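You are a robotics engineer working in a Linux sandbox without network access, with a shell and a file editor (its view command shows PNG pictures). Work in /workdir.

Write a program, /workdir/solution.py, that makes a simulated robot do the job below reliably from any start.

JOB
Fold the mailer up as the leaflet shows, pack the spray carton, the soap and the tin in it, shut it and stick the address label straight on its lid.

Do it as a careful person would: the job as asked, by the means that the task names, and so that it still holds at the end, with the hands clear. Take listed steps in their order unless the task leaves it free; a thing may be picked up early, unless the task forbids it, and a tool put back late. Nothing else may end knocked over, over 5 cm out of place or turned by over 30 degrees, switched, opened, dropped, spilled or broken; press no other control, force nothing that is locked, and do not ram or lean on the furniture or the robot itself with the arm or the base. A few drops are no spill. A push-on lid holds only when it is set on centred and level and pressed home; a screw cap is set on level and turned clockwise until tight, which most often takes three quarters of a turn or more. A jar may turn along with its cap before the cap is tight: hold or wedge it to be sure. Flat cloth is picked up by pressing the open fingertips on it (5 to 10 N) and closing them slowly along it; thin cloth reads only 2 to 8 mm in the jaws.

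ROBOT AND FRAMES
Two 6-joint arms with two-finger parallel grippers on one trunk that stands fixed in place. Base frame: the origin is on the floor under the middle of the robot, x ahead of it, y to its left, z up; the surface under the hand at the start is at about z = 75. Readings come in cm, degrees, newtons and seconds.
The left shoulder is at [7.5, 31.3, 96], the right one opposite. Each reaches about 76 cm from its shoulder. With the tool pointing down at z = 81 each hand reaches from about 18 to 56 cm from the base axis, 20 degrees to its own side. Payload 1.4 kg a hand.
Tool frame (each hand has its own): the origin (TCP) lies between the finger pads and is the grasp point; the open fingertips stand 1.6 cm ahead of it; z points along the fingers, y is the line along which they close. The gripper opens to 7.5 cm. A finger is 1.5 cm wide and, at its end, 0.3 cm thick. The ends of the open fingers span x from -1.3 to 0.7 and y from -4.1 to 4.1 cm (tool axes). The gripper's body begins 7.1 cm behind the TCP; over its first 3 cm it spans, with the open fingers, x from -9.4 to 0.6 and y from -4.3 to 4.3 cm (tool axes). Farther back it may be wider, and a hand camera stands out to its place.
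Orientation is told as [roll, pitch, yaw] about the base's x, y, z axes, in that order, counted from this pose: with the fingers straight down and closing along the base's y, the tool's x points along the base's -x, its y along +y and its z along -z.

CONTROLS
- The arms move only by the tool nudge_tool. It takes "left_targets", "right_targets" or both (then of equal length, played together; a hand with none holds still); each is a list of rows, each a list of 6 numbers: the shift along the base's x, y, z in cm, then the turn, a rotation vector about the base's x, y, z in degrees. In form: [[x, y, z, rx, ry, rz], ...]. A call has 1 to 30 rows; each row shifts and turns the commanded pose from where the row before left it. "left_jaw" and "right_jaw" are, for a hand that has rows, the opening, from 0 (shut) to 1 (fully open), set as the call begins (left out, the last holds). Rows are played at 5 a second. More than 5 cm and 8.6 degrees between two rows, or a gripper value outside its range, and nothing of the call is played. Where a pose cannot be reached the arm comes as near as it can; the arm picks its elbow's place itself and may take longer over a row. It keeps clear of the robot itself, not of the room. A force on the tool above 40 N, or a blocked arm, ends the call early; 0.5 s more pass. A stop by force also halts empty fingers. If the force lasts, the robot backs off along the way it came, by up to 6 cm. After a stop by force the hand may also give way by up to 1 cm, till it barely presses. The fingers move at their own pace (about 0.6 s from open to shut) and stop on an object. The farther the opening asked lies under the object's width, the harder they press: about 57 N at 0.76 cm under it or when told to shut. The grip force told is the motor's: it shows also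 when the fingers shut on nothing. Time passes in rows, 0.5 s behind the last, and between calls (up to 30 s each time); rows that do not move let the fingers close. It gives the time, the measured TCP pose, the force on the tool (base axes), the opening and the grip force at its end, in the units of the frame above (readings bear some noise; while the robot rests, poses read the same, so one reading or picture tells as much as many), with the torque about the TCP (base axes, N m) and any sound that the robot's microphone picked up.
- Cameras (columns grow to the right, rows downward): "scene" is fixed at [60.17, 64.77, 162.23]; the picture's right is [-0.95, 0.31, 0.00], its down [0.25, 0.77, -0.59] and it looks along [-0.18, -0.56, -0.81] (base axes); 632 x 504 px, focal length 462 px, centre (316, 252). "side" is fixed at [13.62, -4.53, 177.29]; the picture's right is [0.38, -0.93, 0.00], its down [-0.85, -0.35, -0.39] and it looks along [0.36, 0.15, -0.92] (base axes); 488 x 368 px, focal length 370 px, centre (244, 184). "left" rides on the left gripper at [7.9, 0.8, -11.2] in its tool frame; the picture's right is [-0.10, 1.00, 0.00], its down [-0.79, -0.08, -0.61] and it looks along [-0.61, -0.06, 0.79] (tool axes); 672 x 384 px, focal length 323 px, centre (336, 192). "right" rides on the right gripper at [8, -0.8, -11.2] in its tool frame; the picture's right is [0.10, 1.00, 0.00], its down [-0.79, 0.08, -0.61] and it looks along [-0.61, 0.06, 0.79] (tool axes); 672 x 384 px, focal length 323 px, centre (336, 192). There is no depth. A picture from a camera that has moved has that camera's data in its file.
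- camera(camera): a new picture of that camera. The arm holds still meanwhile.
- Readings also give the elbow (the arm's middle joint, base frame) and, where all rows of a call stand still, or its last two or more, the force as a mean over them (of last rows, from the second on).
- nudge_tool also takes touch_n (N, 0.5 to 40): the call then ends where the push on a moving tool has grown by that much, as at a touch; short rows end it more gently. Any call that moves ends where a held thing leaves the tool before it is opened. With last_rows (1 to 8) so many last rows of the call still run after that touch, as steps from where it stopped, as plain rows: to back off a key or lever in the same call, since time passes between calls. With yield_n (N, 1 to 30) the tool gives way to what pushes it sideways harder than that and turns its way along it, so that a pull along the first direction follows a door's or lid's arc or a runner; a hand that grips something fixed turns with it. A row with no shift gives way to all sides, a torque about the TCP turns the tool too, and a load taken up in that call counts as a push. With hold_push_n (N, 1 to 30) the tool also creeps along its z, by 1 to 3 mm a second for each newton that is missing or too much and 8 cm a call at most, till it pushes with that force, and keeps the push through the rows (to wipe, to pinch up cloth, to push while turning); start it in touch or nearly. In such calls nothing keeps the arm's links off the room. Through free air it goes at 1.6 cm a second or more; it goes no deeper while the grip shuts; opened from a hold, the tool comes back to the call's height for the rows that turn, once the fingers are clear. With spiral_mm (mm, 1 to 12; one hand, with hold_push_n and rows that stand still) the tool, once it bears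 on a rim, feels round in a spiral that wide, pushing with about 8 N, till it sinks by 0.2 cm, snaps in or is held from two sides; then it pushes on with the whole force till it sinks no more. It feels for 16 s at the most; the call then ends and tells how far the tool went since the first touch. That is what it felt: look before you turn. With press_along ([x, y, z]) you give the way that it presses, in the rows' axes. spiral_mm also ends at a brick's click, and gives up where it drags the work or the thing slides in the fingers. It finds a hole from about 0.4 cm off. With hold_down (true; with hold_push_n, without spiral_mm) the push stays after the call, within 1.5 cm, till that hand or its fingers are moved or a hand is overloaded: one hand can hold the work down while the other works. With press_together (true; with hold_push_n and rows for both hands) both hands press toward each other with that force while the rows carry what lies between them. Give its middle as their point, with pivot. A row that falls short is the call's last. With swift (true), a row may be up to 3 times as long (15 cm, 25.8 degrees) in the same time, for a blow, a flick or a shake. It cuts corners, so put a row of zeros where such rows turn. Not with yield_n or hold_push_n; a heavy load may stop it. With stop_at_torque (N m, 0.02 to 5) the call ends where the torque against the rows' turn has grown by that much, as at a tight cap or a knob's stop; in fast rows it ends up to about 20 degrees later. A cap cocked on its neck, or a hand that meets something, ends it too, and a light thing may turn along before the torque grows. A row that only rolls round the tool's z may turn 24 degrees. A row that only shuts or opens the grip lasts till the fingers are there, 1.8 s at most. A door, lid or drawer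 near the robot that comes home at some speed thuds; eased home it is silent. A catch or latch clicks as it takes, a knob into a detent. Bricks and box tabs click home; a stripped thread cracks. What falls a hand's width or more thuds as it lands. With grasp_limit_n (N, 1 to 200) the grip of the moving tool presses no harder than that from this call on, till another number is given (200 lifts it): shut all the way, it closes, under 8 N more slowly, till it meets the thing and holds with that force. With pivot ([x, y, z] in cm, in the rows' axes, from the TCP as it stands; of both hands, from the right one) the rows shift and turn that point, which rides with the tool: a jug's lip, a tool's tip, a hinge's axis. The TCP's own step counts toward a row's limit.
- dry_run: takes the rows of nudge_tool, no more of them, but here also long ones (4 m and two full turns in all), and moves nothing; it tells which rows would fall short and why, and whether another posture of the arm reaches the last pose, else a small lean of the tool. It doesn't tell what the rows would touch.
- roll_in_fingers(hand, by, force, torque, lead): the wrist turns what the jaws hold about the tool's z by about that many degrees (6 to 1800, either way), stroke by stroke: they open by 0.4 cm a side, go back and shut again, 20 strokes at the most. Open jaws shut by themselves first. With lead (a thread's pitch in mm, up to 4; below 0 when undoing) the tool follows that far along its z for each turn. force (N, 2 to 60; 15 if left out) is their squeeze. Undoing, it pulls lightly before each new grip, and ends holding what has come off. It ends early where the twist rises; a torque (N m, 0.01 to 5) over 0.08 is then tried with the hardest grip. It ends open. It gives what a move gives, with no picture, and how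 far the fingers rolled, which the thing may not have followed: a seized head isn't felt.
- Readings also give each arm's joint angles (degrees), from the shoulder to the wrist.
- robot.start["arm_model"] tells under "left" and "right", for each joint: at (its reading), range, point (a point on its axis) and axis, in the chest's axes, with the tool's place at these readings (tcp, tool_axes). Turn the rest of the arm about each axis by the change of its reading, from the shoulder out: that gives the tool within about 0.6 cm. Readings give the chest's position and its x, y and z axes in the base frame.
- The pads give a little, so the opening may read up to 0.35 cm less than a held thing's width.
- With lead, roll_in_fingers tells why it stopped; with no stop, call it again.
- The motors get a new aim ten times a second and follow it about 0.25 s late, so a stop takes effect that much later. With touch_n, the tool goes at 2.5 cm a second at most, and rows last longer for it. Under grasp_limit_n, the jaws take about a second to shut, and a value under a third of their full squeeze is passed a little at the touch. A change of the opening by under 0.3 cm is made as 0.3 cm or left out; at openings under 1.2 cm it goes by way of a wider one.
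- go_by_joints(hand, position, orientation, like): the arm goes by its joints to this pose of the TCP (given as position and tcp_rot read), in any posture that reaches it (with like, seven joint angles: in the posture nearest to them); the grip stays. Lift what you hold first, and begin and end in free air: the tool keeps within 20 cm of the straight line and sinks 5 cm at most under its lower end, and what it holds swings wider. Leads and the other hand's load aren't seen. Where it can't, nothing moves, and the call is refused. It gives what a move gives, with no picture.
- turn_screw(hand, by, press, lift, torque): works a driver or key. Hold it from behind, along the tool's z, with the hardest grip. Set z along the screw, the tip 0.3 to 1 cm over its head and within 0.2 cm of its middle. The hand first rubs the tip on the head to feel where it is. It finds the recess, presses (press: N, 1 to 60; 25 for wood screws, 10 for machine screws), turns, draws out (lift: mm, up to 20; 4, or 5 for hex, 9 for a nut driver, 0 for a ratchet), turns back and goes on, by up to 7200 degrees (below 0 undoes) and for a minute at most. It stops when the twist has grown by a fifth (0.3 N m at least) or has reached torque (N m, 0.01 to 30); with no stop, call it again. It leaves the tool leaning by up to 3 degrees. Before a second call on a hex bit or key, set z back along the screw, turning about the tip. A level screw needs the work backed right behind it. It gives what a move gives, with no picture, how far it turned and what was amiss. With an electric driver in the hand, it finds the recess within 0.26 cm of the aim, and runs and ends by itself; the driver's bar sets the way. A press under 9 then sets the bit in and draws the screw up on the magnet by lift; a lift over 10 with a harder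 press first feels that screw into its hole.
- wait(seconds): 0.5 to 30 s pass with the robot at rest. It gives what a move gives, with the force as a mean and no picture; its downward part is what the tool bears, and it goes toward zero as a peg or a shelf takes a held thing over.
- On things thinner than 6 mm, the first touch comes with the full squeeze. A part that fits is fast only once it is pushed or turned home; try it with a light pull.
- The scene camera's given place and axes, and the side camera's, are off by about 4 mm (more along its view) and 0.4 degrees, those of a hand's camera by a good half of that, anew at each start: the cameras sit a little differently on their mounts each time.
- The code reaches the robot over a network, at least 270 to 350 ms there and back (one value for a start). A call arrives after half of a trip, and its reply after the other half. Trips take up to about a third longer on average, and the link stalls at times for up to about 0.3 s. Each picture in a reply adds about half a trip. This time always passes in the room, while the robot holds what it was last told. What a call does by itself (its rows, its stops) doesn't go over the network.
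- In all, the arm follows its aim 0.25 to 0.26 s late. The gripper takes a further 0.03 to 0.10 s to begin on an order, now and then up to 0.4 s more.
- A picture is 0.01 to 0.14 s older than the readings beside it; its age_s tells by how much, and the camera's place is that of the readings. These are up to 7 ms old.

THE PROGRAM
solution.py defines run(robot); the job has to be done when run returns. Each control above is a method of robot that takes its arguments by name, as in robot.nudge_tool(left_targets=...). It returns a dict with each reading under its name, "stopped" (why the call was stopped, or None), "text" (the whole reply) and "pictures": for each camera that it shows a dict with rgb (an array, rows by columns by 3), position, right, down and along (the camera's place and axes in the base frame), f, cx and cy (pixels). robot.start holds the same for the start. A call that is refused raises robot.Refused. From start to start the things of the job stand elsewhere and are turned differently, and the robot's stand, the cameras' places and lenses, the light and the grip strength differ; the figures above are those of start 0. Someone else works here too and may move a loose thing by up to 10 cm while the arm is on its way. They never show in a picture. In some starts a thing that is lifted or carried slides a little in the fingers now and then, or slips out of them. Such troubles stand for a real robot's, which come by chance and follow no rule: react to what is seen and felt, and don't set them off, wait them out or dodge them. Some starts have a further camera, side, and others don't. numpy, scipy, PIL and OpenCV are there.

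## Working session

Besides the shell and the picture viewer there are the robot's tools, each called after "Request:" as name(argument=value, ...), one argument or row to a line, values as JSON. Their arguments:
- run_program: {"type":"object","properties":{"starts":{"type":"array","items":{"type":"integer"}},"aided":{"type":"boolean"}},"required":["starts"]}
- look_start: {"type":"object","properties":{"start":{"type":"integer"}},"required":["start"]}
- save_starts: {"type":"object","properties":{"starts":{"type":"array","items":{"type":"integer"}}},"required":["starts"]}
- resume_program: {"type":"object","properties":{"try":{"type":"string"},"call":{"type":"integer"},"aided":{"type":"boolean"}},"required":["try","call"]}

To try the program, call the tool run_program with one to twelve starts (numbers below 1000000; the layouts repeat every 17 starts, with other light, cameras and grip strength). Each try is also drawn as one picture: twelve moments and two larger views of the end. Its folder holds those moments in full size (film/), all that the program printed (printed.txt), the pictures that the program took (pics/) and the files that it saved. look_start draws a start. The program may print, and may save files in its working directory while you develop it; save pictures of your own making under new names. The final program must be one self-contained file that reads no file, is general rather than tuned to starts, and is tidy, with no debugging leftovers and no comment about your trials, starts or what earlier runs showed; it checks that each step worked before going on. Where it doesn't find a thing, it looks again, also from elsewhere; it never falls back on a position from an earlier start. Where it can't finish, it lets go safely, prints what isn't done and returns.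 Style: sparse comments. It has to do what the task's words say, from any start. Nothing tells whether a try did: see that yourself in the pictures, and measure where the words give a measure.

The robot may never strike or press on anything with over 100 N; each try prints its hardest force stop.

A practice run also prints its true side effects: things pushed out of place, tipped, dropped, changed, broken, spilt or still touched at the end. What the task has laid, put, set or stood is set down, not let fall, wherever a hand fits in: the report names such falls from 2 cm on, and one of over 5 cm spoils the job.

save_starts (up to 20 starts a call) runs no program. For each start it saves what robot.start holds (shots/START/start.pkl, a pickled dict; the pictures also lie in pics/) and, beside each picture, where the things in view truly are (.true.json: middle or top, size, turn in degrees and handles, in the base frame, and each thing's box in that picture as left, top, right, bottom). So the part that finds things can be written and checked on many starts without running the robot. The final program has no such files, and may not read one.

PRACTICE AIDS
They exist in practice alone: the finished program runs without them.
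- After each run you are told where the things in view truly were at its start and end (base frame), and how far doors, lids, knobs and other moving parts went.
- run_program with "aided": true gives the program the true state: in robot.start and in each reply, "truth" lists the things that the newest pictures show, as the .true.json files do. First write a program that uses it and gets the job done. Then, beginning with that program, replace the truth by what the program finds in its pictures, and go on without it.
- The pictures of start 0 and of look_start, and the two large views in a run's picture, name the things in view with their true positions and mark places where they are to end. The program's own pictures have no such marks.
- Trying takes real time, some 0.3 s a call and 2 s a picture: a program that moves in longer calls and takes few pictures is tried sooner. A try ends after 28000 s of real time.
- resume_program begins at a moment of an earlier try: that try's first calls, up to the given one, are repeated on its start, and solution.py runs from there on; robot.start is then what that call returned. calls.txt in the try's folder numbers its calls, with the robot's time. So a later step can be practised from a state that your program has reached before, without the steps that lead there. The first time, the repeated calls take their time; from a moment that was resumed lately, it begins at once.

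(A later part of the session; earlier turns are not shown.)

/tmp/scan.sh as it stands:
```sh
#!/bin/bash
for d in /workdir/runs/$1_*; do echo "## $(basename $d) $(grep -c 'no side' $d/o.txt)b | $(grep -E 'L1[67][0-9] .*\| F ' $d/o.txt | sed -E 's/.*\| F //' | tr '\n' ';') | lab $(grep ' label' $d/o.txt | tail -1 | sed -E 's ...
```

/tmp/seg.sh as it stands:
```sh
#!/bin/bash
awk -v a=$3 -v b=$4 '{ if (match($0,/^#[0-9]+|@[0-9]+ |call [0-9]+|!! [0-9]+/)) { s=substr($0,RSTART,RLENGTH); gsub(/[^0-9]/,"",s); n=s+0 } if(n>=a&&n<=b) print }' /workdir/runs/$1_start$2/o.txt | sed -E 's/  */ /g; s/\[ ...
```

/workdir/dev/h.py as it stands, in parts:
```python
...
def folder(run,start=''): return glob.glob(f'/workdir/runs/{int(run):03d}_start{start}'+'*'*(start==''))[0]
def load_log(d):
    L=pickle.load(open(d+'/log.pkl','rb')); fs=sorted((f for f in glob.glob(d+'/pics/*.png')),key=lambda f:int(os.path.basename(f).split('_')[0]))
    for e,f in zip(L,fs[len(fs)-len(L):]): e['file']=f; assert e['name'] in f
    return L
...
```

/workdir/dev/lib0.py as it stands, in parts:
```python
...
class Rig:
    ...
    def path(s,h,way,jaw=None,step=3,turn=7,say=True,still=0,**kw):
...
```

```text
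truly, at the start (base frame, cm): mailer middle [36.9, 9.1, 75.1], turned -91.0 degrees; spray carton middle [30.1, 49.3, 75.9], turned 126.0 degrees; mailer inside top [37.3, 9.0, 75.3], turned -91.0 degrees; soap middle [45.5, -19.0, 75.8], turned -72.0 degrees; tin middle [46.0, 37.8, 75.8], turned 163.0 degrees; address label middle [56.8, -15.0, 82.5], turned -106.0 degrees; mailer left inner wall middle [37.1, 29.9, 75.1], turned to 0.0 degrees (shut 90.0, open 0.0); mailer right inner wall middle [36.7, -11.8, 75.1], turned to 0.0 degrees (shut 90.0, open 0.0); mailer left wall top middle [37.1, 26.1, 75.1], turned to 0.0 degrees (shut 90.0, open 0.0); mailer left front ear middle [28.1, 21.1, 75.1], turned to -0.0 degrees (shut 90.0, open 0.0); mailer right wall top middle [36.8, -8.0, 75.1], turned to 0.0 degrees (shut 90.0, open 0.0); mailer left outer wall middle [37.0, 22.4, 75.1], turned to -0.0 degrees (shut 90.0, open 0.0); mailer right outer wall middle [36.8, -4.2, 75.1], turned to -0.0 degrees (shut 90.0, open 0.0); mailer right front ear middle [27.9, -2.9, 75.1], turned to -0.0 degrees (shut 90.0, open 0.0); label feeder middle [60.9, -16.2, 78.7], turned -106.0 degrees; mailer left back ear middle [46.0, 21.0, 75.1], turned to 0.0 degrees (shut 90.0, open 0.0)
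truly, at the end (base frame, cm): mailer middle [40.0, 0.7, 75.1], turned -91.0 degrees; spray carton middle [42.7, 3.2, 76.2], turned 89.0 degrees; mailer inside top [40.4, 0.7, 75.3], turned -91.0 degrees; soap middle [39.4, -5.1, 76.1], turned -1.0 degrees; tin middle [38.5, 3.9, 76.1], turned 150.0 degrees; address label middle [39.8, -1.3, 82.0], turned -91.0 degrees; mailer right wall top middle [39.8, -8.9, 82.1], turned to 88.1 degrees (shut 90.0, open 0.0); mailer left wall top middle [40.2, 10.2, 82.1], turned to 86.3 degrees (shut 90.0, open 0.0); mailer right front ear middle [36.6, -8.8, 78.5], turned to 89.5 degrees (shut 90.0, open 0.0); mailer left front ear middle [37.0, 10.2, 78.5], turned to 89.6 degrees (shut 90.0, open 0.0); mailer right outer wall middle [39.8, -9.2, 78.6], turned to 89.6 degrees (shut 90.0, open 0.0); mailer left outer wall middle [40.2, 10.5, 78.6], turned to 89.6 degrees (shut 90.0, open 0.0); mailer right lid wing middle [40.0, -8.1, 79.3], turned to 89.2 degrees (shut 90.0, open 0.0); mailer right inner wall middle [39.8, -8.5, 78.7], turned to 91.3 degrees (shut 90.0, open 0.0); mailer left lid wing middle [40.3, 9.4, 79.3], turned to 89.2 degrees (shut 90.0, open 0.0); mailer left inner wall middle [40.2, 9.8, 78.7], turned to 93.1 degrees (shut 90.0, open 0.0)
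truly, parts that move: mailer left inner wall turns from 90 (shut) to 0 (open) degrees: 0 at the start, 0 to 109.9 on the way, 93.1 at the end; mailer right inner wall turns from 90 (shut) to 0 (open) degrees: 0 at the start, 0 to 107.6 on the way, 91.3 at the end; mailer left wall top turns from 90 (shut) to 0 (open) degrees: 0 at the start, 0 to 98.1 on the way, 86.3 at the end; mailer left front ear turns from 90 (shut) to 0 (open) degrees: -0 at the start, -2.1 to 172 on the way, 89.6 at the end; mailer right wall top turns from 90 (shut) to 0 (open) degrees: 0 at the start, 0 to 97.7 on the way, 88.1 at the end; mailer left outer wall turns from 90 (shut) to 0 (open) degrees: -0 at the start, -0 to 90.6 on the way, 89.6 at the end; mailer right outer wall turns from 90 (shut) to 0 (open) degrees: -0 at the start, -0 to 90.7 on the way, 89.6 at the end; mailer right front ear turns from 90 (shut) to 0 (open) degrees: -0 at the start, -2.1 to 172 on the way, 89.5 at the end

start 205: the program ran to its end; ended at 1031 s after 597 calls; force stops 0; side effects: none; picture: runs/120_start205/film.png
truly, at the start (base frame, cm): mailer middle [45.6, -1.1, 75.1], turned -65.0 degrees; spray carton middle [42.2, 31.2, 75.9], turned 37.0 degrees; mailer inside top [46.0, -1.0, 75.3], turned -65.0 degrees; soap middle [38.9, -32.6, 75.8], turned -35.0 degrees; tin middle [64.2, 30.2, 75.8], turned 52.0 degrees; address label middle [53.0, -43.1, 82.5], turned -59.0 degrees; mailer right front ear middle [42.5, -15.8, 75.1], turned to -0.0 degrees (shut 90.0, open 0.0); mailer front wall middle [37.4, -5.0, 75.1], turned to 0.0 degrees (shut 90.0, open 0.0); mailer left inner wall middle [36.9, 17.7, 75.1], turned to 0.0 degrees (shut 90.0, open 0.0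); mailer left wall top middle [38.4, 14.4, 75.1], turned to 0.0 degrees (shut 90.0, open 0.0); mailer left front ear middle [32.4, 6.0, 75.1], turned to -0.0 degrees (shut 90.0, open 0.0); mailer left outer wall middle [40.0, 10.9, 75.1], turned to -0.0 degrees (shut 90.0, open 0.0); mailer right outer wall middle [51.2, -13.2, 75.1], turned to -0.0 degrees (shut 90.0, open 0.0); mailer left back ear middle [48.7, 13.5, 75.1], turned to 0.0 degrees (shut 90.0, open 0.0); mailer right wall top middle [52.8, -16.6, 75.1], turned to 0.0 degrees (shut 90.0, open 0.0); mailer right inner wall middle [54.4, -20.0, 75.1], turned to 0.0 degrees (shut 90.0, open 0.0)
truly, at the end (base frame, cm): address label middle [41.0, -1.9, 82.0], turned -92.0 degrees; mailer left wall top middle [41.0, 10.0, 82.1], turned to 88.7 degrees (shut 90.0, open 0.0); mailer right wall top middle [41.1, -9.0, 82.1], turned to 87.2 degrees (shut 90.0, open 0.0); mailer left front ear middle [37.8, 10.0, 78.5], turned to 89.5 degrees (shut 90.0, open 0.0); mailer right front ear middle [38.0, -9.0, 78.5], turned to 89.5 degrees (shut 90.0, open 0.0); mailer left outer wall middle [41.0, 10.4, 78.6], turned to 89.6 degrees (shut 90.0, open 0.0); mailer right outer wall middle [41.1, -9.4, 78.6], turned to 89.6 degrees (shut 90.0, open 0.0); mailer left lid wing middle [41.1, 9.2, 79.3], turned to 89.7 degrees (shut 90.0, open 0.0); mailer left inner wall middle [41.0, 9.6, 78.7], turned to 90.7 degrees (shut 90.0, open 0.0); mailer right lid wing middle [41.3, -8.2, 79.3], turned to 89.2 degrees (shut 90.0, open 0.0); mailer right inner wall middle [41.1, -8.6, 78.7], turned to 92.1 degrees (shut 90.0, open 0.0); mailer lid middle [41.1, 0.5, 81.8], turned to 91.4 degrees (shut 90.0, open 0.0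); mailer front wall middle [35.4, 0.5, 78.6], turned to 89.4 degrees (shut 90.0, open 0.0); mailer tuck flap middle [35.7, 0.5, 78.5], turned to 88.2 degrees (shut 90.0, open 0.0); mailer back wall middle [46.6, 0.5, 78.6], turned to 91.0 degrees (shut 90.0, open 0.0); label feeder middle [56.7, -40.9, 78.7], turned -59.0 degrees
truly, parts that move: mailer right front ear turns from 90 (shut) to 0 (open) degrees: -0 at the start, -1.8 to 172 on the way, 89.5 at the end; mailer front wall turns from 90 (shut) to 0 (open) degrees: 0 at the start, 0 to 134.1 on the way, 89.4 at the end; mailer left inner wall turns from 90 (shut) to 0 (open) degrees: 0 at the start, 0 to 105.5 on the way, 90.7 at the end; mailer left wall top turns from 90 (shut) to 0 (open) degrees: 0 at the start, 0 to 97.6 on the way, 88.7 at the end; mailer left front ear turns from 90 (shut) to 0 (open) degrees: -0 at the start, -0.1 to 172 on the way, 89.5 at the end; mailer left outer wall turns from 90 (shut) to 0 (open) degrees: -0 at the start, -0 to 90.6 on the way, 89.6 at the end; mailer right outer wall turns from 90 (shut) to 0 (open) degrees: -0 at the start, -0.1 to 90.7 on the way, 89.6 at the end; mailer left back ear turns from 90 (shut) to 0 (open) degrees: 0 at the start, 0 to 172 on the way, 89.5 at the end

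start 192: the program ran to its end; ended at 1033 s after 546 calls; force stops 0; side effects: none; picture: runs/120_start192/film.png
truly, at the start (base frame, cm): mailer middle [28.8, 15.5, 75.1], turned -114.0 degrees; spray carton middle [38.8, 46.6, 75.9], turned -67.0 degrees; mailer inside top [29.2, 15.3, 75.3], turned -114.0 degrees; soap middle [27.2, -19.9, 75.8], turned -86.0 degrees; tin middle [48.7, 30.7, 75.8], turned 78.0 degrees; address label middle [35.7, -27.0, 82.5], turned -96.0 degrees; mailer right wall top middle [21.7, -0.1, 75.1], turned to 0.0 degrees (shut 90.0, open 0.0); mailer right back ear middle [32.0, 0.8, 75.1], turned to 0.0 degrees (shut 90.0, open 0.0); mailer right inner wall middle [20.2, -3.5, 75.1], turned to 0.0 degrees (shut 90.0, open 0.0); mailer right outer wall middle [23.3, 3.3, 75.1], turned to -0.0 degrees (shut 90.0, open 0.0); mailer right lid wing middle [40.6, -2.2, 75.1], turned to 0.0 degrees (shut 90.0, open 0.0); mailer right front ear middle [15.7, 8.2, 75.1], turned to -0.0 degrees (shut 90.0, open 0.0); mailer left front ear middle [25.6, 30.1, 75.1], turned to -0.0 degrees (shut 90.0, open 0.0); mailer left outer wall middle [34.3, 27.6, 75.1], turned to -0.0 degrees (shut 90.0, open 0.0); mailer back wall middle [37.1, 11.7, 75.1], turned to -0.0 degrees (shut 90.0, open 0.0); mailer left wall top middle [35.8, 31.0, 75.1], turned to 0.0 degrees (shut 90.0, open 0.0)
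truly, at the end (base frame, cm): mailer middle [40.8, 0.5, 75.1], turned -89.0 degrees; soap middle [40.8, -5.3, 76.1], turned -178.0 degrees; tin middle [38.8, 3.5, 76.1], turned 77.0 degrees; address label middle [40.9, -1.3, 82.1], turned -91.0 degrees; label feeder middle [40.0, -27.4, 78.7], turned -96.0 degrees; mailer right wall top middle [41.0, -9.1, 82.1], turned to 87.3 degrees (shut 90.0, open 0.0); mailer left wall top middle [40.7, 10.0, 82.1], turned to 87.9 degrees (shut 90.0, open 0.0); mailer right front ear middle [37.8, -9.1, 78.5], turned to 89.5 degrees (shut 90.0, open 0.0); mailer left front ear middle [37.6, 9.9, 78.5], turned to 89.6 degrees (shut 90.0, open 0.0); mailer right outer wall middle [41.0, -9.4, 78.6], turned to 89.6 degrees (shut 90.0, open 0.0); mailer left outer wall middle [40.7, 10.3, 78.6], turned to 89.6 degrees (shut 90.0, open 0.0); mailer right lid wing middle [41.1, -8.3, 79.3], turned to 89.2 degrees (shut 90.0, open 0.0); mailer right inner wall middle [40.9, -8.7, 78.7], turned to 92.1 degrees (shut 90.0, open 0.0); mailer left lid wing middle [40.9, 9.2, 79.3], turned to 89.2 degrees (shut 90.0, open 0.0); mailer left inner wall middle [40.7, 9.6, 78.7], turned to 91.5 degrees (shut 90.0, open 0.0); mailer right back ear middle [44.0, -9.0, 78.4], turned to 89.5 degrees (shut 90.0, open 0.0)
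truly, parts that move: mailer right wall top turns from 90 (shut) to 0 (open) degrees: 0 at the start, 0 to 93.4 on the way, 87.3 at the end; mailer right back ear turns from 90 (shut) to 0 (open) degrees: 0 at the start, -0.1 to 172 on the way, 89.5 at the end; mailer right inner wall turns from 90 (shut) to 0 (open) degrees: 0 at the start, 0 to 111.1 on the way, 92.1 at the end; mailer right outer wall turns from 90 (shut) to 0 (open) degrees: -0 at the start, -0 to 90.4 on the way, 89.6 at the end; mailer right lid wing turns from 90 (shut) to 0 (open) degrees: 0 at the start, 0 to 163.4 on the way, 89.2 at the end; mailer right front ear turns from 90 (shut) to 0 (open) degrees: -0 at the start, -2 to 172 on the way, 89.5 at the end; mailer left front ear turns from 90 (shut) to 0 (open) degrees: -0 at the start, -2 to 172 on the way, 89.6 at the end; mailer left outer wall turns from 90 (shut) to 0 (open) degrees: -0 at the start, -0.1 to 90.5 on the way, 89.6 at the end

start 197: the program ran to its end; ended at 1049 s after 577 calls; force stops 0; side effects: none; picture: runs/120_start197/film.png
truly, at the start (base frame, cm): mailer middle [29.0, 2.5, 75.1], turned -112.0 degrees; spray carton middle [53.5, 31.6, 75.9], turned 167.0 degrees; mailer inside top [29.3, 2.4, 75.3], turned -112.0 degrees; soap middle [21.7, -29.3, 75.8], turned 73.0 degrees; tin middle [26.9, 31.8, 75.8], turned 62.0 degrees; address label middle [36.8, -28.7, 82.5], turned -71.0 degrees; mailer left wall top middle [35.4, 18.4, 75.1], turned to 0.0 degrees (shut 90.0, open 0.0); mailer right outer wall middle [23.9, -9.8, 75.1], turned to -0.0 degrees (shut 90.0, open 0.0); mailer left inner wall middle [36.8, 21.8, 75.1], turned to 0.0 degrees (shut 90.0, open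 0.0); mailer left outer wall middle [34.0, 14.8, 75.1], turned to -0.0 degrees (shut 90.0, open 0.0); mailer right wall top middle [22.5, -13.3, 75.1], turned to 0.0 degrees (shut 90.0, open 0.0); mailer right back ear middle [32.7, -12.0, 75.1], turned to 0.0 degrees (shut 90.0, open 0.0); mailer left front ear middle [25.2, 17.0, 75.1], turned to -0.0 degrees (shut 90.0, open 0.0); mailer right front ear middle [16.1, -5.2, 75.1], turned to -0.0 degrees (shut 90.0, open 0.0); mailer right inner wall middle [21.1, -16.7, 75.1], turned to 0.0 degrees (shut 90.0, open 0.0); mailer left back ear middle [41.8, 10.3, 75.1], turned to 0.0 degrees (shut 90.0, open 0.0)
truly, at the end (base frame, cm): address label middle [38.5, -31.6, 82.5], turned -24.0 degrees; label feeder middle [40.3, -28.5, 78.7], turned -57.0 degrees; mailer left wall top middle [41.2, 10.3, 82.1], turned to 86.6 degrees (shut 90.0, open 0.0); mailer left outer wall middle [41.2, 10.6, 78.6], turned to 89.6 degrees (shut 90.0, open 0.0); mailer left lid wing middle [41.3, 9.5, 79.3], turned to 89.2 degrees (shut 90.0, open 0.0); mailer left inner wall middle [41.2, 9.9, 78.7], turned to 92.8 degrees (shut 90.0, open 0.0); mailer right wall top middle [41.1, -8.8, 82.1], turned to 87.3 degrees (shut 90.0, open 0.0); mailer lid middle [41.2, 0.7, 81.8], turned to 91.5 degrees (shut 90.0, open 0.0); mailer right outer wall middle [41.1, -9.1, 78.6], turned to 89.6 degrees (shut 90.0, open 0.0); mailer right inner wall middle [41.1, -8.4, 78.7], turned to 92.1 degrees (shut 90.0, open 0.0); mailer front wall middle [35.5, 0.7, 78.6], turned to 89.4 degrees (shut 90.0, open 0.0); mailer tuck flap middle [35.8, 0.7, 78.5], turned to 88.1 degrees (shut 90.0, open 0.0); mailer back wall middle [46.8, 0.7,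 78.6], turned to 90.9 degrees (shut 90.0, open 0.0); mailer leaflet middle [74.9, 14.1, 88.3], turned -89.0 degrees
truly, parts that move: mailer left wall top turns from 90 (shut) to 0 (open) degrees: 0 at the start, 0 to 97.2 on the way, 86.6 at the end; mailer right outer wall turns from 90 (shut) to 0 (open) degrees: -0 at the start, -0.1 to 90.7 on the way, 89.6 at the end; mailer left inner wall turns from 90 (shut) to 0 (open) degrees: 0 at the start, 0 to 110 on the way, 92.8 at the end; mailer left outer wall turns from 90 (shut) to 0 (open) degrees: -0 at the start, -0 to 90.7 on the way, 89.6 at the end; mailer right wall top turns from 90 (shut) to 0 (open) degrees: 0 at the start, 0 to 94.8 on the way, 87.3 at the end; mailer right back ear turns from 90 (shut) to 0 (open) degrees: 0 at the start, -0.1 to 172 on the way, 89.5 at the end; mailer left front ear turns from 90 (shut) to 0 (open) degrees: -0 at the start, -3.6 to 172 on the way, 89.5 at the end; mailer right front ear turns from 90 (shut) to 0 (open) degrees: -0 at the start, -3.6 to 172 on the way, 89.5 at the end

start 198: the program ran to its end; ended at 1049 s after 595 calls; force stops 0; side effects: order label is still touched; picture: runs/120_start198/film.png
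truly, at the start (base frame, cm): mailer middle [29.4, 13.2, 75.1], turned -113.0 degrees; spray carton middle [47.5, 42.4, 75.9], turned -138.0 degrees; mailer inside top [29.7, 13.1, 75.3], turned -113.0 degrees; soap middle [23.1, -21.0, 75.8], turned -171.0 degrees; tin middle [49.0, 27.4, 75.8], turned -150.0 degrees; address label middle [37.8, -31.2, 82.5], turned -90.0 degrees; mailer right wall top middle [22.6, -2.4, 75.1], turned to 0.0 degrees (shut 90.0, open 0.0); mailer right outer wall middle [24.1, 1.0, 75.1], turned to -0.0 degrees (shut 90.0, open 0.0); mailer right back ear middle [32.8, -1.3, 75.1], turned to 0.0 degrees (shut 90.0, open 0.0); mailer right inner wall middle [21.1, -5.8, 75.1], turned to 0.0 degrees (shut 90.0, open 0.0); mailer right front ear middle [16.4, 5.8, 75.1], turned to -0.0 degrees (shut 90.0, open 0.0); mailer right lid wing middle [41.4, -4.3, 75.1], turned to 0.0 degrees (shut 90.0, open 0.0); mailer back wall middle [37.7, 9.6, 75.1], turned to -0.0 degrees (shut 90.0, open 0.0); mailer lid middle [45.9, 6.1, 75.1], turned to -0.0 degrees (shut 90.0, open 0.0); mailer front wall middle [21.1, 16.9, 75.1], turned to 0.0 degrees (shut 90.0, open 0.0); mailer tuck flap middle [53.8, 2.6, 75.1], turned to -0.0 degrees (shut 90.0, open 0.0)
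truly, at the end (base frame, cm): address label middle [34.1, -21.3, 90.0], turned 171.0 degrees; mailer left wall top middle [40.6, 10.4, 82.1], turned to 88.7 degrees (shut 90.0, open 0.0); mailer right wall top middle [40.0, -8.6, 82.1], turned to 88.1 degrees (shut 90.0, open 0.0); label feeder middle [42.1, -31.2, 78.7], turned -90.0 degrees; mailer left front ear middle [37.4, 10.5, 78.5], turned to 89.5 degrees (shut 90.0, open 0.0); mailer left outer wall middle [40.6, 10.8, 78.6], turned to 89.6 degrees (shut 90.0, open 0.0); mailer right outer wall middle [40.0, -8.9, 78.6], turned to 89.6 degrees (shut 90.0, open 0.0); mailer left lid wing middle [40.7, 9.7, 79.3], turned to 89.2 degrees (shut 90.0, open 0.0); mailer right lid wing middle [40.2, -7.8, 79.3], turned to 89.2 degrees (shut 90.0, open 0.0); mailer left inner wall middle [40.6, 10.1, 78.7], turned to 90.7 degrees (shut 90.0, open 0.0); mailer right inner wall middle [40.0, -8.2, 78.7], turned to 91.3 degrees (shut 90.0, open 0.0); mailer lid middle [40.3, 0.9, 81.8], turned to 91.4 degrees (shut 90.0, open 0.0); mailer front wall middle [34.6, 1.1, 78.6], turned to 89.4 degrees (shut 90.0, open 0.0); mailer tuck flap middle [34.9, 1.1, 78.5], turned to 88.2 degrees (shut 90.0, open 0.0); mailer back wall middle [45.9, 0.8, 78.6], turned to 91.0 degrees (shut 90.0, open 0.0)
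truly, parts that move: mailer right wall top turns from 90 (shut) to 0 (open) degrees: 0 at the start, 0 to 98.5 on the way, 88.1 at the end; mailer right outer wall turns from 90 (shut) to 0 (open) degrees: -0 at the start, -0.1 to 90.5 on the way, 89.6 at the end; mailer right back ear turns from 90 (shut) to 0 (open) degrees: 0 at the start, -0.1 to 172 on the way, 89.5 at the end; mailer right inner wall turns from 90 (shut) to 0 (open) degrees: 0 at the start, 0 to 109 on the way, 91.3 at the end; mailer right front ear turns from 90 (shut) to 0 (open) degrees: -0 at the start, -2.6 to 172 on the way, 89.5 at the end; mailer right lid wing turns from 90 (shut) to 0 (open) degrees: 0 at the start, 0 to 164.3 on the way, 89.2 at the end; mailer back wall turns from 90 (shut) to 0 (open) degrees: -0 at the start, -0 to 92.4 on the way, 91 at the end; mailer lid turns from 90 (shut) to 0 (open) degrees: -0 at the start, -32.3 to 91.4 on the way, 91.4 at the end

start 191: the program ran to its end; ended at 943 s after 522 calls; force stops 0; side effects: none; picture: runs/120_start191/film.png
truly, at the start (base frame, cm): mailer middle [32.6, 6.7, 75.1], turned -93.0 degrees; spray carton middle [48.4, 46.3, 75.9], turned 73.0 degrees; mailer inside top [33.0, 6.7, 75.3], turned -93.0 degrees; soap middle [35.4, -27.4, 75.8], turned -124.0 degrees; tin middle [64.2, 22.0, 75.8], turned 35.0 degrees; address label middle [48.5, -22.6, 82.5], turned -122.0 degrees; mailer left outer wall middle [33.3, 20.0, 75.1], turned to -0.0 degrees (shut 90.0, open 0.0); mailer left wall top middle [33.5, 23.8, 75.1], turned to 0.0 degrees (shut 90.0, open 0.0); mailer left inner wall middle [33.7, 27.5, 75.1], turned to 0.0 degrees (shut 90.0, open 0.0); mailer left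 back ear middle [42.2, 18.2, 75.1], turned to 0.0 degrees (shut 90.0, open 0.0); mailer left front ear middle [24.3, 19.2, 75.1], turned to -0.0 degrees (shut 90.0, open 0.0); mailer right front ear middle [23.0, -4.8, 75.1], turned to -0.0 degrees (shut 90.0, open 0.0); mailer right outer wall middle [31.8, -6.6, 75.1], turned to -0.0 degrees (shut 90.0, open 0.0); mailer right wall top middle [31.6, -10.3, 75.1], turned to 0.0 degrees (shut 90.0, open 0.0); mailer right inner wall middle [31.4, -14.1, 75.1], turned to 0.0 degrees (shut 90.0, open 0.0); mailer back wall middle [41.7, 6.2, 75.1], turned to -0.0 degrees (shut 90.0, open 0.0)
truly, at the end (base frame, cm): mailer middle [41.7, 1.0, 75.1], turned -90.0 degrees; spray carton middle [44.6, 3.7, 76.2], turned -91.0 degrees; soap middle [41.4, -4.8, 76.1], turned 179.0 degrees; tin middle [40.2, 4.0, 76.1], turned 44.0 degrees; address label middle [41.6, -1.5, 82.0], turned -91.0 degrees; mailer left wall top middle [41.8, 10.6, 82.1], turned to 87.9 degrees (shut 90.0, open 0.0); mailer right wall top middle [41.7, -8.5, 82.1], turned to 89.1 degrees (shut 90.0, open 0.0); mailer right front ear middle [38.6, -8.5, 78.5], turned to 89.5 degrees (shut 90.0, open 0.0); mailer left front ear middle [38.6, 10.5, 78.5], turned to 89.6 degrees (shut 90.0, open 0.0); mailer left outer wall middle [41.8, 10.9, 78.6], turned to 89.6 degrees (shut 90.0, open 0.0); mailer right outer wall middle [41.7, -8.8, 78.6], turned to 89.6 degrees (shut 90.0, open 0.0); mailer left lid wing middle [41.9, 9.8, 79.3], turned to 89.2 degrees (shut 90.0, open 0.0); mailer right lid wing middle [41.9, -7.7, 79.3], turned to 89.2 degrees (shut 90.0, open 0.0); mailer left inner wall middle [41.8, 10.2, 78.7], turned to 91.5 degrees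 (shut 90.0, open 0.0); mailer right inner wall middle [41.7, -8.1, 78.7], turned to 90.3 degrees (shut 90.0, open 0.0); mailer left back ear middle [44.8, 10.5, 78.4], turned to 89.5 degrees (shut 90.0, open 0.0)
truly, parts that move: mailer left outer wall turns from 90 (shut) to 0 (open) degrees: -0 at the start, -0.1 to 90.5 on the way, 89.6 at the end; mailer left wall top turns from 90 (shut) to 0 (open) degrees: 0 at the start, 0 to 97.8 on the way, 87.9 at the end; mailer left inner wall turns from 90 (shut) to 0 (open) degrees: 0 at the start, 0 to 109.4 on the way, 91.5 at the end; mailer left back ear turns from 90 (shut) to 0 (open) degrees: 0 at the start, 0 to 172 on the way, 89.5 at the end; mailer left front ear turns from 90 (shut) to 0 (open) degrees: -0 at the start, -3 to 172 on the way, 89.6 at the end; mailer right front ear turns from 90 (shut) to 0 (open) degrees: -0 at the start, -3 to 172 on the way, 89.5 at the end; mailer right outer wall turns from 90 (shut) to 0 (open) degrees: -0 at the start, -0 to 90.4 on the way, 89.6 at the end; mailer right wall top turns from 90 (shut) to 0 (open) degrees: 0 at the start, 0 to 98.8 on the way, 89.1 at the end
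```

```bash
cd /workdir; /tmp/scan.sh 120 5 | grep -v '^survey'; for s in 197 198; do awk '/== take_label/{p=1} p' runs/120_start$s/o.txt | sed -E 's/  */ /g; s/\[ /[/g; s/ \]/]/g; s/\.( |\])/\1/g' | cut -c1-200; done
```

```text
## 120_start191 1b |  | lab (([-0.1, -2.5, 7. ]), -1.0)
## 120_start192 1b |  | lab (([ 0.1, -1.8, 7.1]), -2.0)
## 120_start193 0b |  | lab (([ 0., -2., 7.]), 1.0)
 !! 518 ['stopped in row 18 (right hand): the held thing left the tool
## 120_start194 1b |  | lab (([-0.1, -1.7, 7. ]), -1.0)
## 120_start196 0b |  | lab (([-0.4, -1.5, 7. ]), 0.0)
 !! 131 ['stopped in row 5 (right hand): the force on the tool passed its limit at 40 N (the readings are from after the stop)
 !! 516 ['stopped in row 18 (right hand): the held thing left the tool
## 120_start197 0b |  | lab == EXC call 577 Failed('the label is out of reach') ['take_label:44', 'peel:25', 'label_grasp:17'] | @41.2,0.7,0
== EXC call 577 Failed('the label is out of reach') ['take_label:44', 'peel:25', 'label_grasp:17'] | @41.2,0.7,0
## 120_start198 0b |  | lab == EXC call 595 Failed('the label does not lie straight on the lid') ['stick_label:67'] | @40.3,0.9,-2
== EXC call 595 Failed('the label does not lie straight on the lid') ['stick_label:67'] | @40.3,0.9,-2
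## 120_start199 0b |  | lab (([-0.1, -1.9, 7. ]), -1.0)
 !! 309 ['stopped in row 1 (left hand): the force on the tool passed its limit at 40 N (the readings are from after the stop)
## 120_start200 1b |  | lab (([-0.3, -2. , 7. ]), -2.0)
## 120_start202 1b |  | lab (([ 0.1, -1.8, 7. ]), -1.0)
## 120_start203 1b |  | lab (([-0.2, -2. , 7. ]), 0.0)
 !! 300 ["left hand out of reach, approached as far as the arm can: row 1 (row 1: the arm can't take that pose from this posture; short by 0.0 cm and 3.0 degrees)"]
## 120_start205 0b |  | lab (([ 0. , -2.4, 7. ]), -2.0)
 !! 411 ['stopped in row 9 (left hand): the held thing left the tool
== take_label call 574 t 1043 | lid=92 lwin=89 rwin=89 tuck=88 @41.2,0.7,0
#575 L21 r [-5.9 -21.8 16] e [0 0.3 -0.2] F [2 0 2] g 5.97 | 
#576 L133 r [-9.2 -30.7 15] e [0.3 -0 0.1] F [3 0 1] g 7.47 | 
 @577 addre [38.5 -31.1 65.7] err [0 0.5 -0.3] 67 1.0
== EXC call 577 Failed('the label is out of reach') ['take_label:44', 'peel:25', 'label_grasp:17'] | @41.2,0.7,0
== take_label call 539 t 956 | lid=91 tuck=88 @40.2,0.5,0
#540 L21 r [-5.7 -21.9 16] e [0.1 0.3 -0.2] F [2 1 2] g 5.97 | 
#541 L133 r [-7.1 -31.5 15] e [0.2 -0.1 0.2] F [6 -1 2] g 7.47 | 
 @542 addre [38 -31.1 0.4] err [0.2 0.1 0.4] 70 1.0
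#543 L133 r [-8.8 -31.6 10.5] e [-0.2 -0.1 -0.2] F [1 -3 2] g 2.95 | 
 @544 addre [37.6 -31.2 0.1] err [-0.2 0 0.1] 51 1.0
#545 L31 r [-5.2 -0 7.5] e [-0.1 -0.2 0.1] F [-3 -1 -1] g 2.95 | 
#546 L31 r [-2.7 -0 7.5] e [-0.1 -0 -0] F [-2 -1 3] g 2.95 | 
#547 grip r 0.05 21.9 
#548 L32 r [-2.3 -0 9.5] e [0.1 -0 0.1] F [0 0 -3] g 0.05 | 
#549 L32 r [-1.4 -0 13.5] e [0.1 -0.1 0] F [-1 0 -2] g 0.05 | 
#550 L133 r [-2.7 -1.9 11.7] e [-0 -0.1 -0.4] F [-1 -7 2] g 0.05 | 
#551 L46 l [1 3 14.5] e [1 3.4 -2] F [2 13 4] g 7.5 | 
 @555 L46 at [40.4 0.4 -0.5] err [0.2 -0.1 -0.5] 550 0.81 rwin:80/89 tuck:83/88 lwin:80/89
 label 558 (array([-0.5, -5.3, 10]), -4.6, 25, 5, 54, 1.0) true (array([-0.5, -5.5, 9.8]), -9.0)
#559 L52 r [-2.4 1.3 11.7] e [0 -5.4 -0.7] F [1 -11 -4] g 0.05 | 
 label 562 (array([0.1, -4.5, 9.8]), -3.9, 28, 1, 54, 1.0) true (array([0.1, -4.6, 9.6]), -5.0)
#563 L52 r [-2.9 3.7 11.7] e [0.5 -6.8 -0.9] F [3 -16 -3] g 0.05 | 
 label 566 (array([0.1, -3.4, 9.5]), -1.3, 29, 0, 53, 1.0) true (array([0.2, -3.6, 9.3]), -1.0)
#567 L52 r [-3.3 5.2 11.7] e [0.7 -7.5 -1.3] F [0 -28 1] g 0.05 | 
 label 570 (array([0.2, -2.6, 9.2]), -0.8, 27, 1, 54, 1.0) true (array([0.2, -2.8, 9.2]), 0.0)
#571 L52 r [-3.8 5.8 11.7] e [1 -7.7 -1.5] F [0 -29 0] g 0.05 | 
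== stick_label call 571 t 1001 | @40.2,0.5,0
#572 L60 r [-3.6 5.8 10.2] e [1.2 -7.3 -0.7] F [2 -14 3] g 0.05 | 
#573 L60 r [-3.8 5.8 7.6] e [1.5 -7 1.3] F [0 -22 9] g 0.05 | 
#574 L61 l [2.3 -1.9 8.7] e [-0.2 -0 -0.3] F [-6 4 0] g 0.0 | @=(40.3, 0.9, -2, 0)
#575 L61 l [2.3 -1.9 7.2] e [0.1 -0.1 -0] F [0 0 9] g 0.0 | 
#576 L62 r [-3.8 5.8 8.1] e [-0.5 0.1 0] F [-1 -1 -2] g 1.05 | 
#577 L62 r [-5.1 5.8 8.1] e [-0.1 0.1 0.2] F [1 0 -1] g 1.05 | 
#578 L62 r [-7.6 5.8 8.7] e [0.2 0.3 0.7] F [1 0 -1] g 1.05 | 
#579 L63 r [-4 -20 16] e [0 -0 -0] F [-6 0 -1] g 1.05 | 
#580 L65 l [2.3 -1.9 8.7] e [-0.1 0.1 0.2] F [0 0 -2] g 0.0 | 
#581 L65 l [2.3 -1.9 7.2] e [0.1 -0.1 -0] F [0 0 10] g 0.0 | 
#582 L65 l [-0 -1.9 8.7] e [0.3 -0.2 0.5] F [5 -2 0] g 0.0 | 
#583 L65 l [-0 -1.9 7.2] e [0.1 0.1 -0.2] F [2 0 11] g 0.0 | 
#584 L65 l [-2.6 -1.9 8.7] e [0.3 -0.2 0.6] F [6 -3 -1] g 0.0 | 
#585 L65 l [-2.6 -1.9 7.2] e [-0 0.1 -0.3] F [1 -1 9] g 0.0 | 
#586 L66 l [-2.6 2.1 12.9] e [0.2 -0.1 0.4] F [-1 -1 -2] g 0.0 | 
#587 L93 l [-6.2 21.9 18] e [-0 -0 0] F [-5 0 -2] g 0.0 | 
#587 L93 r [-5.8 -22.1 18] e [0 0.3 0] F [-2 -2 0] g 1.05 | 
 @591 L66 at [40.4 0.8 -1.9] err [0.1 -0.1 0.1] 1354 0.93 rwin:79/89 lid:97/91 tuck:81/88 lwin:77/89
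 label 595 None true (array([-5.4, -22.4, 15]), -97.0)
== EXC call 595 Failed('the label does not lie straight on the lid') ['stick_label:67'] | @40.3,0.9,-2
```

```bash
cd /workdir; cat > /tmp/l1.py <<'E'
import sys,pickle; sys.path.insert(0,'/workdir/dev'); import h,numpy as np
M=h.M
L=h.load_log(h.folder(120,197)); last=None
for e in L:
    t=[(k,e['T'][k]['centre'],e['T'][k]['yaw']) for k in('address label','label feeder') if k in e['T']]
    if t!=last: print(e['n'],e['name'],t,e['file'][-14:])
    last=t
print(L[-1]['file'])
L=h.load_log(h.folder(120,198))
print([(e['n'],e['file'][-14:]) for e in L if 550<e['n']<560])
E
python3 /tmp/l1.py; grep '^== ' runs/120_start197/o.txt | cut -c1-50
```

```text
2 scene [('address label', [36.8, -28.7, 82.5], -71.0), ('label feeder', [40.8, -27.3, 78.7], -71.0)] /002_scene.png
53 right [('address label', [38.5, -31.6, 82.5], -24.0), ('label feeder', [40.3, -28.5, 78.7], -57.0)] /068_right.png
/workdir/runs/120_start197/pics/617_right.png
[(552, '/590_scene.png'), (553, 's/591_side.png'), (554, 's/592_left.png'), (555, '/593_right.png'), (556, 's/594_left.png'), (557, '/595_scene.png'), (558, 's/596_side.png')]
== survey call 0 t 0 |  @29.0,2.5,-22
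== clear_table call 20 t 23 |  @29.0,2.5,-22
== drag call 72 t 138 |  @28.8,2.9,-24
== raise_flaps 1 call 94 t 174 |  @34.5,11.4,-2
== raise_flaps -1 call 125 t 227 | lbear=96 linn=2
== insist crease_back call 156 t 284 | rbear=96 ri
== insist fold_front call 191 t 351 | back=46 lbea
== insist bar_walls call 269 t 492 | front=72 lbea
== roll_wall -1 call 331 t 580 | back=85 front=90 
== seat_wall -1 call 342 t 608 | rfear=90 rinn=72 
== unbar call 350 t 622 | rinn=90 rtop=90 @40.9,17
== roll_wall 1 call 362 t 637 |  @42.0,9.1,0
== seat_wall 1 call 373 t 662 | lbear=89 lfear=90 
== leave_walls call 384 t 681 | linn=92 ltop=89 @4
== pack spray carton call 393 t 691 |  @41.8,9.0,-
== pack soap call 411 t 732 | back=89 @41.8,9.0,-1
== pack tin call 433 t 780 |  @41.7,8.8,0
== place_box (41, 1) call 459 t 824 |  @41.7,8.8,0
== insist fold_wings call 476 t 848 | rinn=92 @41.
== insist crease_tuck call 523 t 920 | lwin=87 rwi
== insist shut call 550 t 984 | lid=-6 tuck=71 @40
== take_label call 574 t 1043 | lid=92 lwin=89 rwi
== EXC call 577 Failed('the label is out of reach'
```

View /workdir/runs/120_start197/film.png

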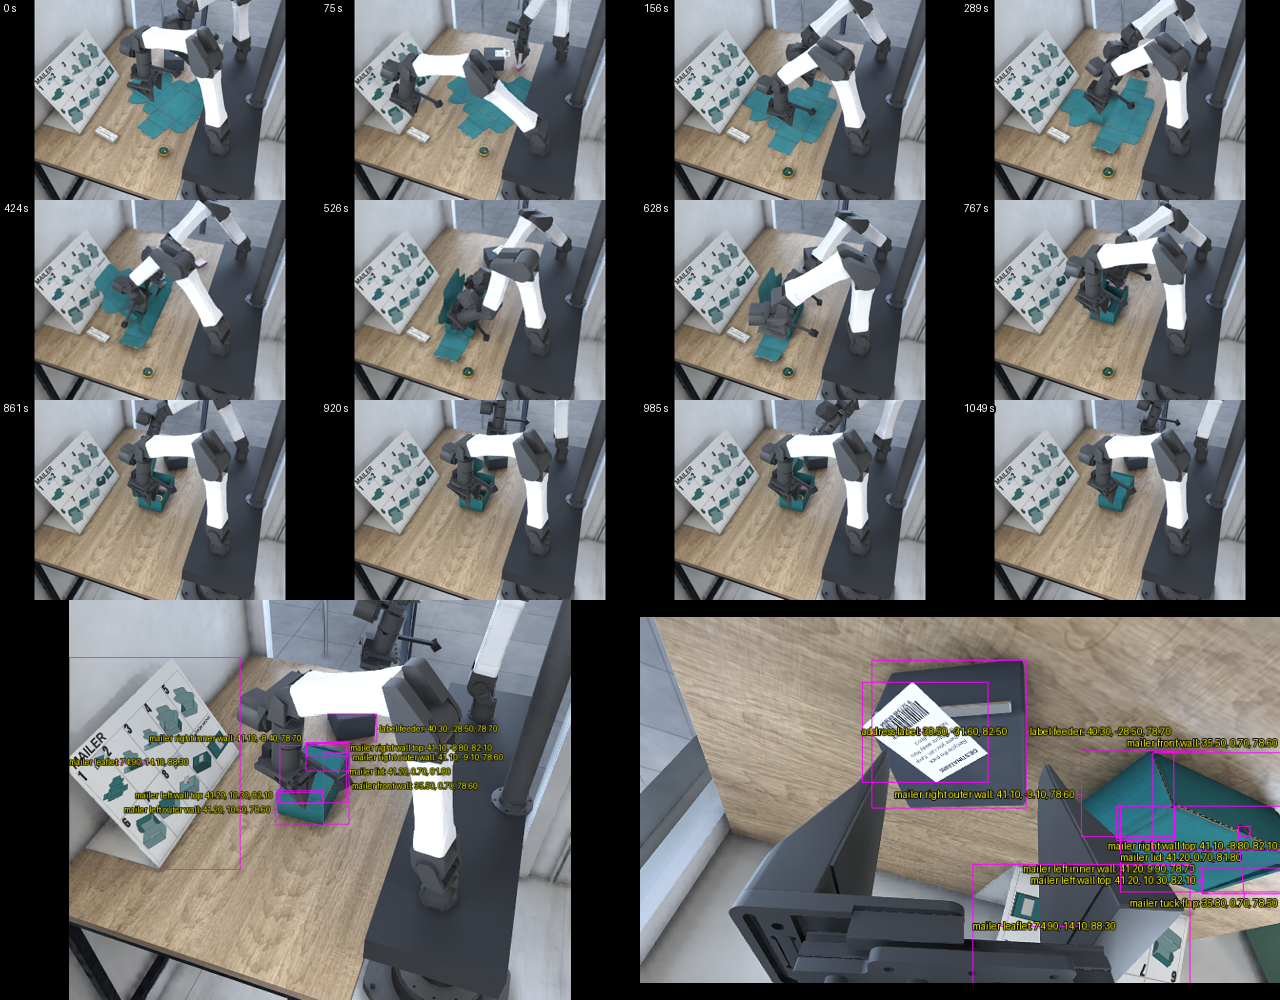

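```bash
cd /workdir; /tmp/seg.sh 120 197 18 73 | grep -v ' l \['; python3 - <<'E'
import sys; sys.path.insert(0,'/workdir/dev'); import h,cv2,numpy as np
L=h.load_log(h.folder(120,197)); E=[e for e in L if e['name']=='right' and 20<e['n']<72]
print([e['n'] for e in E])
ims=[cv2.resize(cv2.imread(e['file']),(504,288)) for e in E][:9]
while len(ims)%3: ims.append(ims[0]*0)
cv2.imwrite('/tmp/a.png',np.vstack([np.hstack(ims[i:i+3]) for i in range(0,len(ims),3)]))
E
```

```text
#18 L30 r [28 -7.1 12] e [-0.2 -0.2 -0.3] F [-1 -3 -2] g 0.0 | 
 @20 spray [53.4 31.9 166.8] err [-0.1 0.3 -0.2] 977 0.81
 @20 soap [21.7 -28.8 73.1] err [0 0.5 0.1] 161 0.96
 @20 tin [26.7 32 0] err [-0.2 0.2 -0] 125 0.95
 @20 addre [36.7 -28.2 18.7] err [-0.1 0.5 -0.3] 260 0.98
== clear_table call 20 t 23 | @29.0,2.5,-22
 @22 spray [53.4 31.8 166.6] err [-0.1 0.2 -0.4] 123 0.62
 @24 spray [53.6 31.5 166.7] err [0.1 -0.1 -0.3] 103 0.7
 @28 spray [56.9 33 169.1] err [0.3 -0.1 1.1] 91 0.63
#30 L133 r [22.9 -31.7 12.5] e [-0.1 -0.5 0.3] F [3 1 1] g 2.0 | 
 @31 soap [21.6 -29.2 72.2] err [-0.1 0.1 -0.8] 111 0.97
#32 L47 r [22.8 -29.2 6.2] e [0.2 0.4 -0] F [1 -1 2] g 2.0 | 
 @33 soap [21.6 -29 73] err [-0.1 0.3 -0] 110 0.84
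#34 L64 r [22.8 -29 1.7] e [-0.2 0.3 -0.2] F [0 0 8] g 2.0 | 
#35 L65 r [27.2 -29 1.7] e [1.3 0.4 0] F [2 2 0] g 2.0 | 
#36 L66 r [27.2 -29 7.7] e [-0.1 -0.2 -0] F [0 1 -2] g 2.0 | 
 @37 soap [27.1 -29 71.6] err [-0.1 0.2 -0.4] 110 0.85
#38 L133 r [26.3 -31.9 12.5] e [-0.1 0.2 -0.1] F [0 1 0] g 2.0 | 
 @39 soap [27.1 -29 71.4] err [-0.1 0.2 -0.6] 128 0.89
#40 L47 r [27.1 -29 6.2] e [-0.1 -0.1 -0.1] F [-1 -2 3] g 2.0 | 
 @41 soap [27.2 -29 71.2] err [0 0.2 -0.8] 106 0.86
#42 L64 r [27.2 -29 1.7] e [-0.3 -0.1 -0.1] F [-1 0 8] g 2.0 | 
#43 L65 r [27 -22 1.7] e [-0.4 0.4 -0.2] F [-3 -3 4] g 2.0 | @=(28.8, 2.9, -24, 0)
#44 L66 r [27 -22 7.7] e [0 -0.1 -0.1] F [0 0 -3] g 2.0 | 
 @45 soap [27.2 -22 85.3] err [0.1 0.4 -0.7] 119 0.78
#46 L133 r [26 -24.8 12.5] e [0.3 0.2 0.2] F [1 -1 0] g 2.0 | 
 @47 soap [27 -22.1 85.7] err [-0.1 0.3 -0.3] 139 0.93
#48 L47 r [27 -22.1 6.2] e [0.1 -0.2 0.1] F [0 -1 1] g 2.0 | 
 @49 soap [27 -22 85.8] err [-0.1 0.4 -0.2] 117 0.91
#50 L64 r [27 -22 1.7] e [-0.1 -0 -0.2] F [-1 -1 9] g 2.0 | 
#51 L65 r [33 -49 1.7] e [-0.3 -1 -0.8] F [-2 2 0] g 2.0 | 
#52 L66 r [33 -49 7.7] e [-0.7 -0.4 0.1] F [-2 1 -1] g 2.0 | 
 @53 soap [28.7 -31.3 64] err [0.2 0.2 2] 81 0.84
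#54 L67 r [33 -49 13] e [-0.4 -0.2 0] F [0 -1 -2] g 2.0 | 
 @56 tin [26.7 31.8 0.4] err [-0.2 0 -0] 36 1.0
 @58 tin [26.8 31.8 0.6] err [-0.1 0 -0] 34 0.94
 @62 tin [29.4 43.1 0.7] err [-0.2 0 -0] 35 0.97
#64 L133 r [27.9 -28.3 12.5] e [-0.2 0.1 0] F [4 -2 1] g 2.0 | 
 @65 soap [28.6 -31.1 62.5] err [0.1 0.4 0.5] 95 0.81
#66 L47 r [28.6 -31.1 6.2] e [0 -0.2 0] F [2 2 2] g 2.0 | 
 @67 soap [28.7 -31.2 62.1] err [0.2 0.3 0.1] 117 0.77
#68 L64 r [28.7 -31.2 1.7] e [-0.3 -0.2 -0.1] F [0 2 10] g 2.0 | 
#69 L65 r [27 -31.5 1.7] e [-0.4 0.1 -0.1] F [-1 -1 7] g 2.0 | 
#70 L66 r [27 -31.5 7.7] e [-0.1 0.4 -0.1] F [0 0 -2] g 2.0 | 
 @71 soap [26.9 -31.2 62.2] err [0 0.6 0.2] 99 0.66
#72 L67 r [27 -31.5 13] e [-0 0.4 -0.2] F [1 -1 -2] g 2.0 | 
== drag call 72 t 138 | @28.8,2.9,-24
#73 L80 r [8.5 -13 6.3] e [-0.3 0.4 -0.1] F [0 1 2] g 0.0 | 
[31, 33, 37, 39, 41, 45, 47, 49, 53, 65, 67, 71]
```

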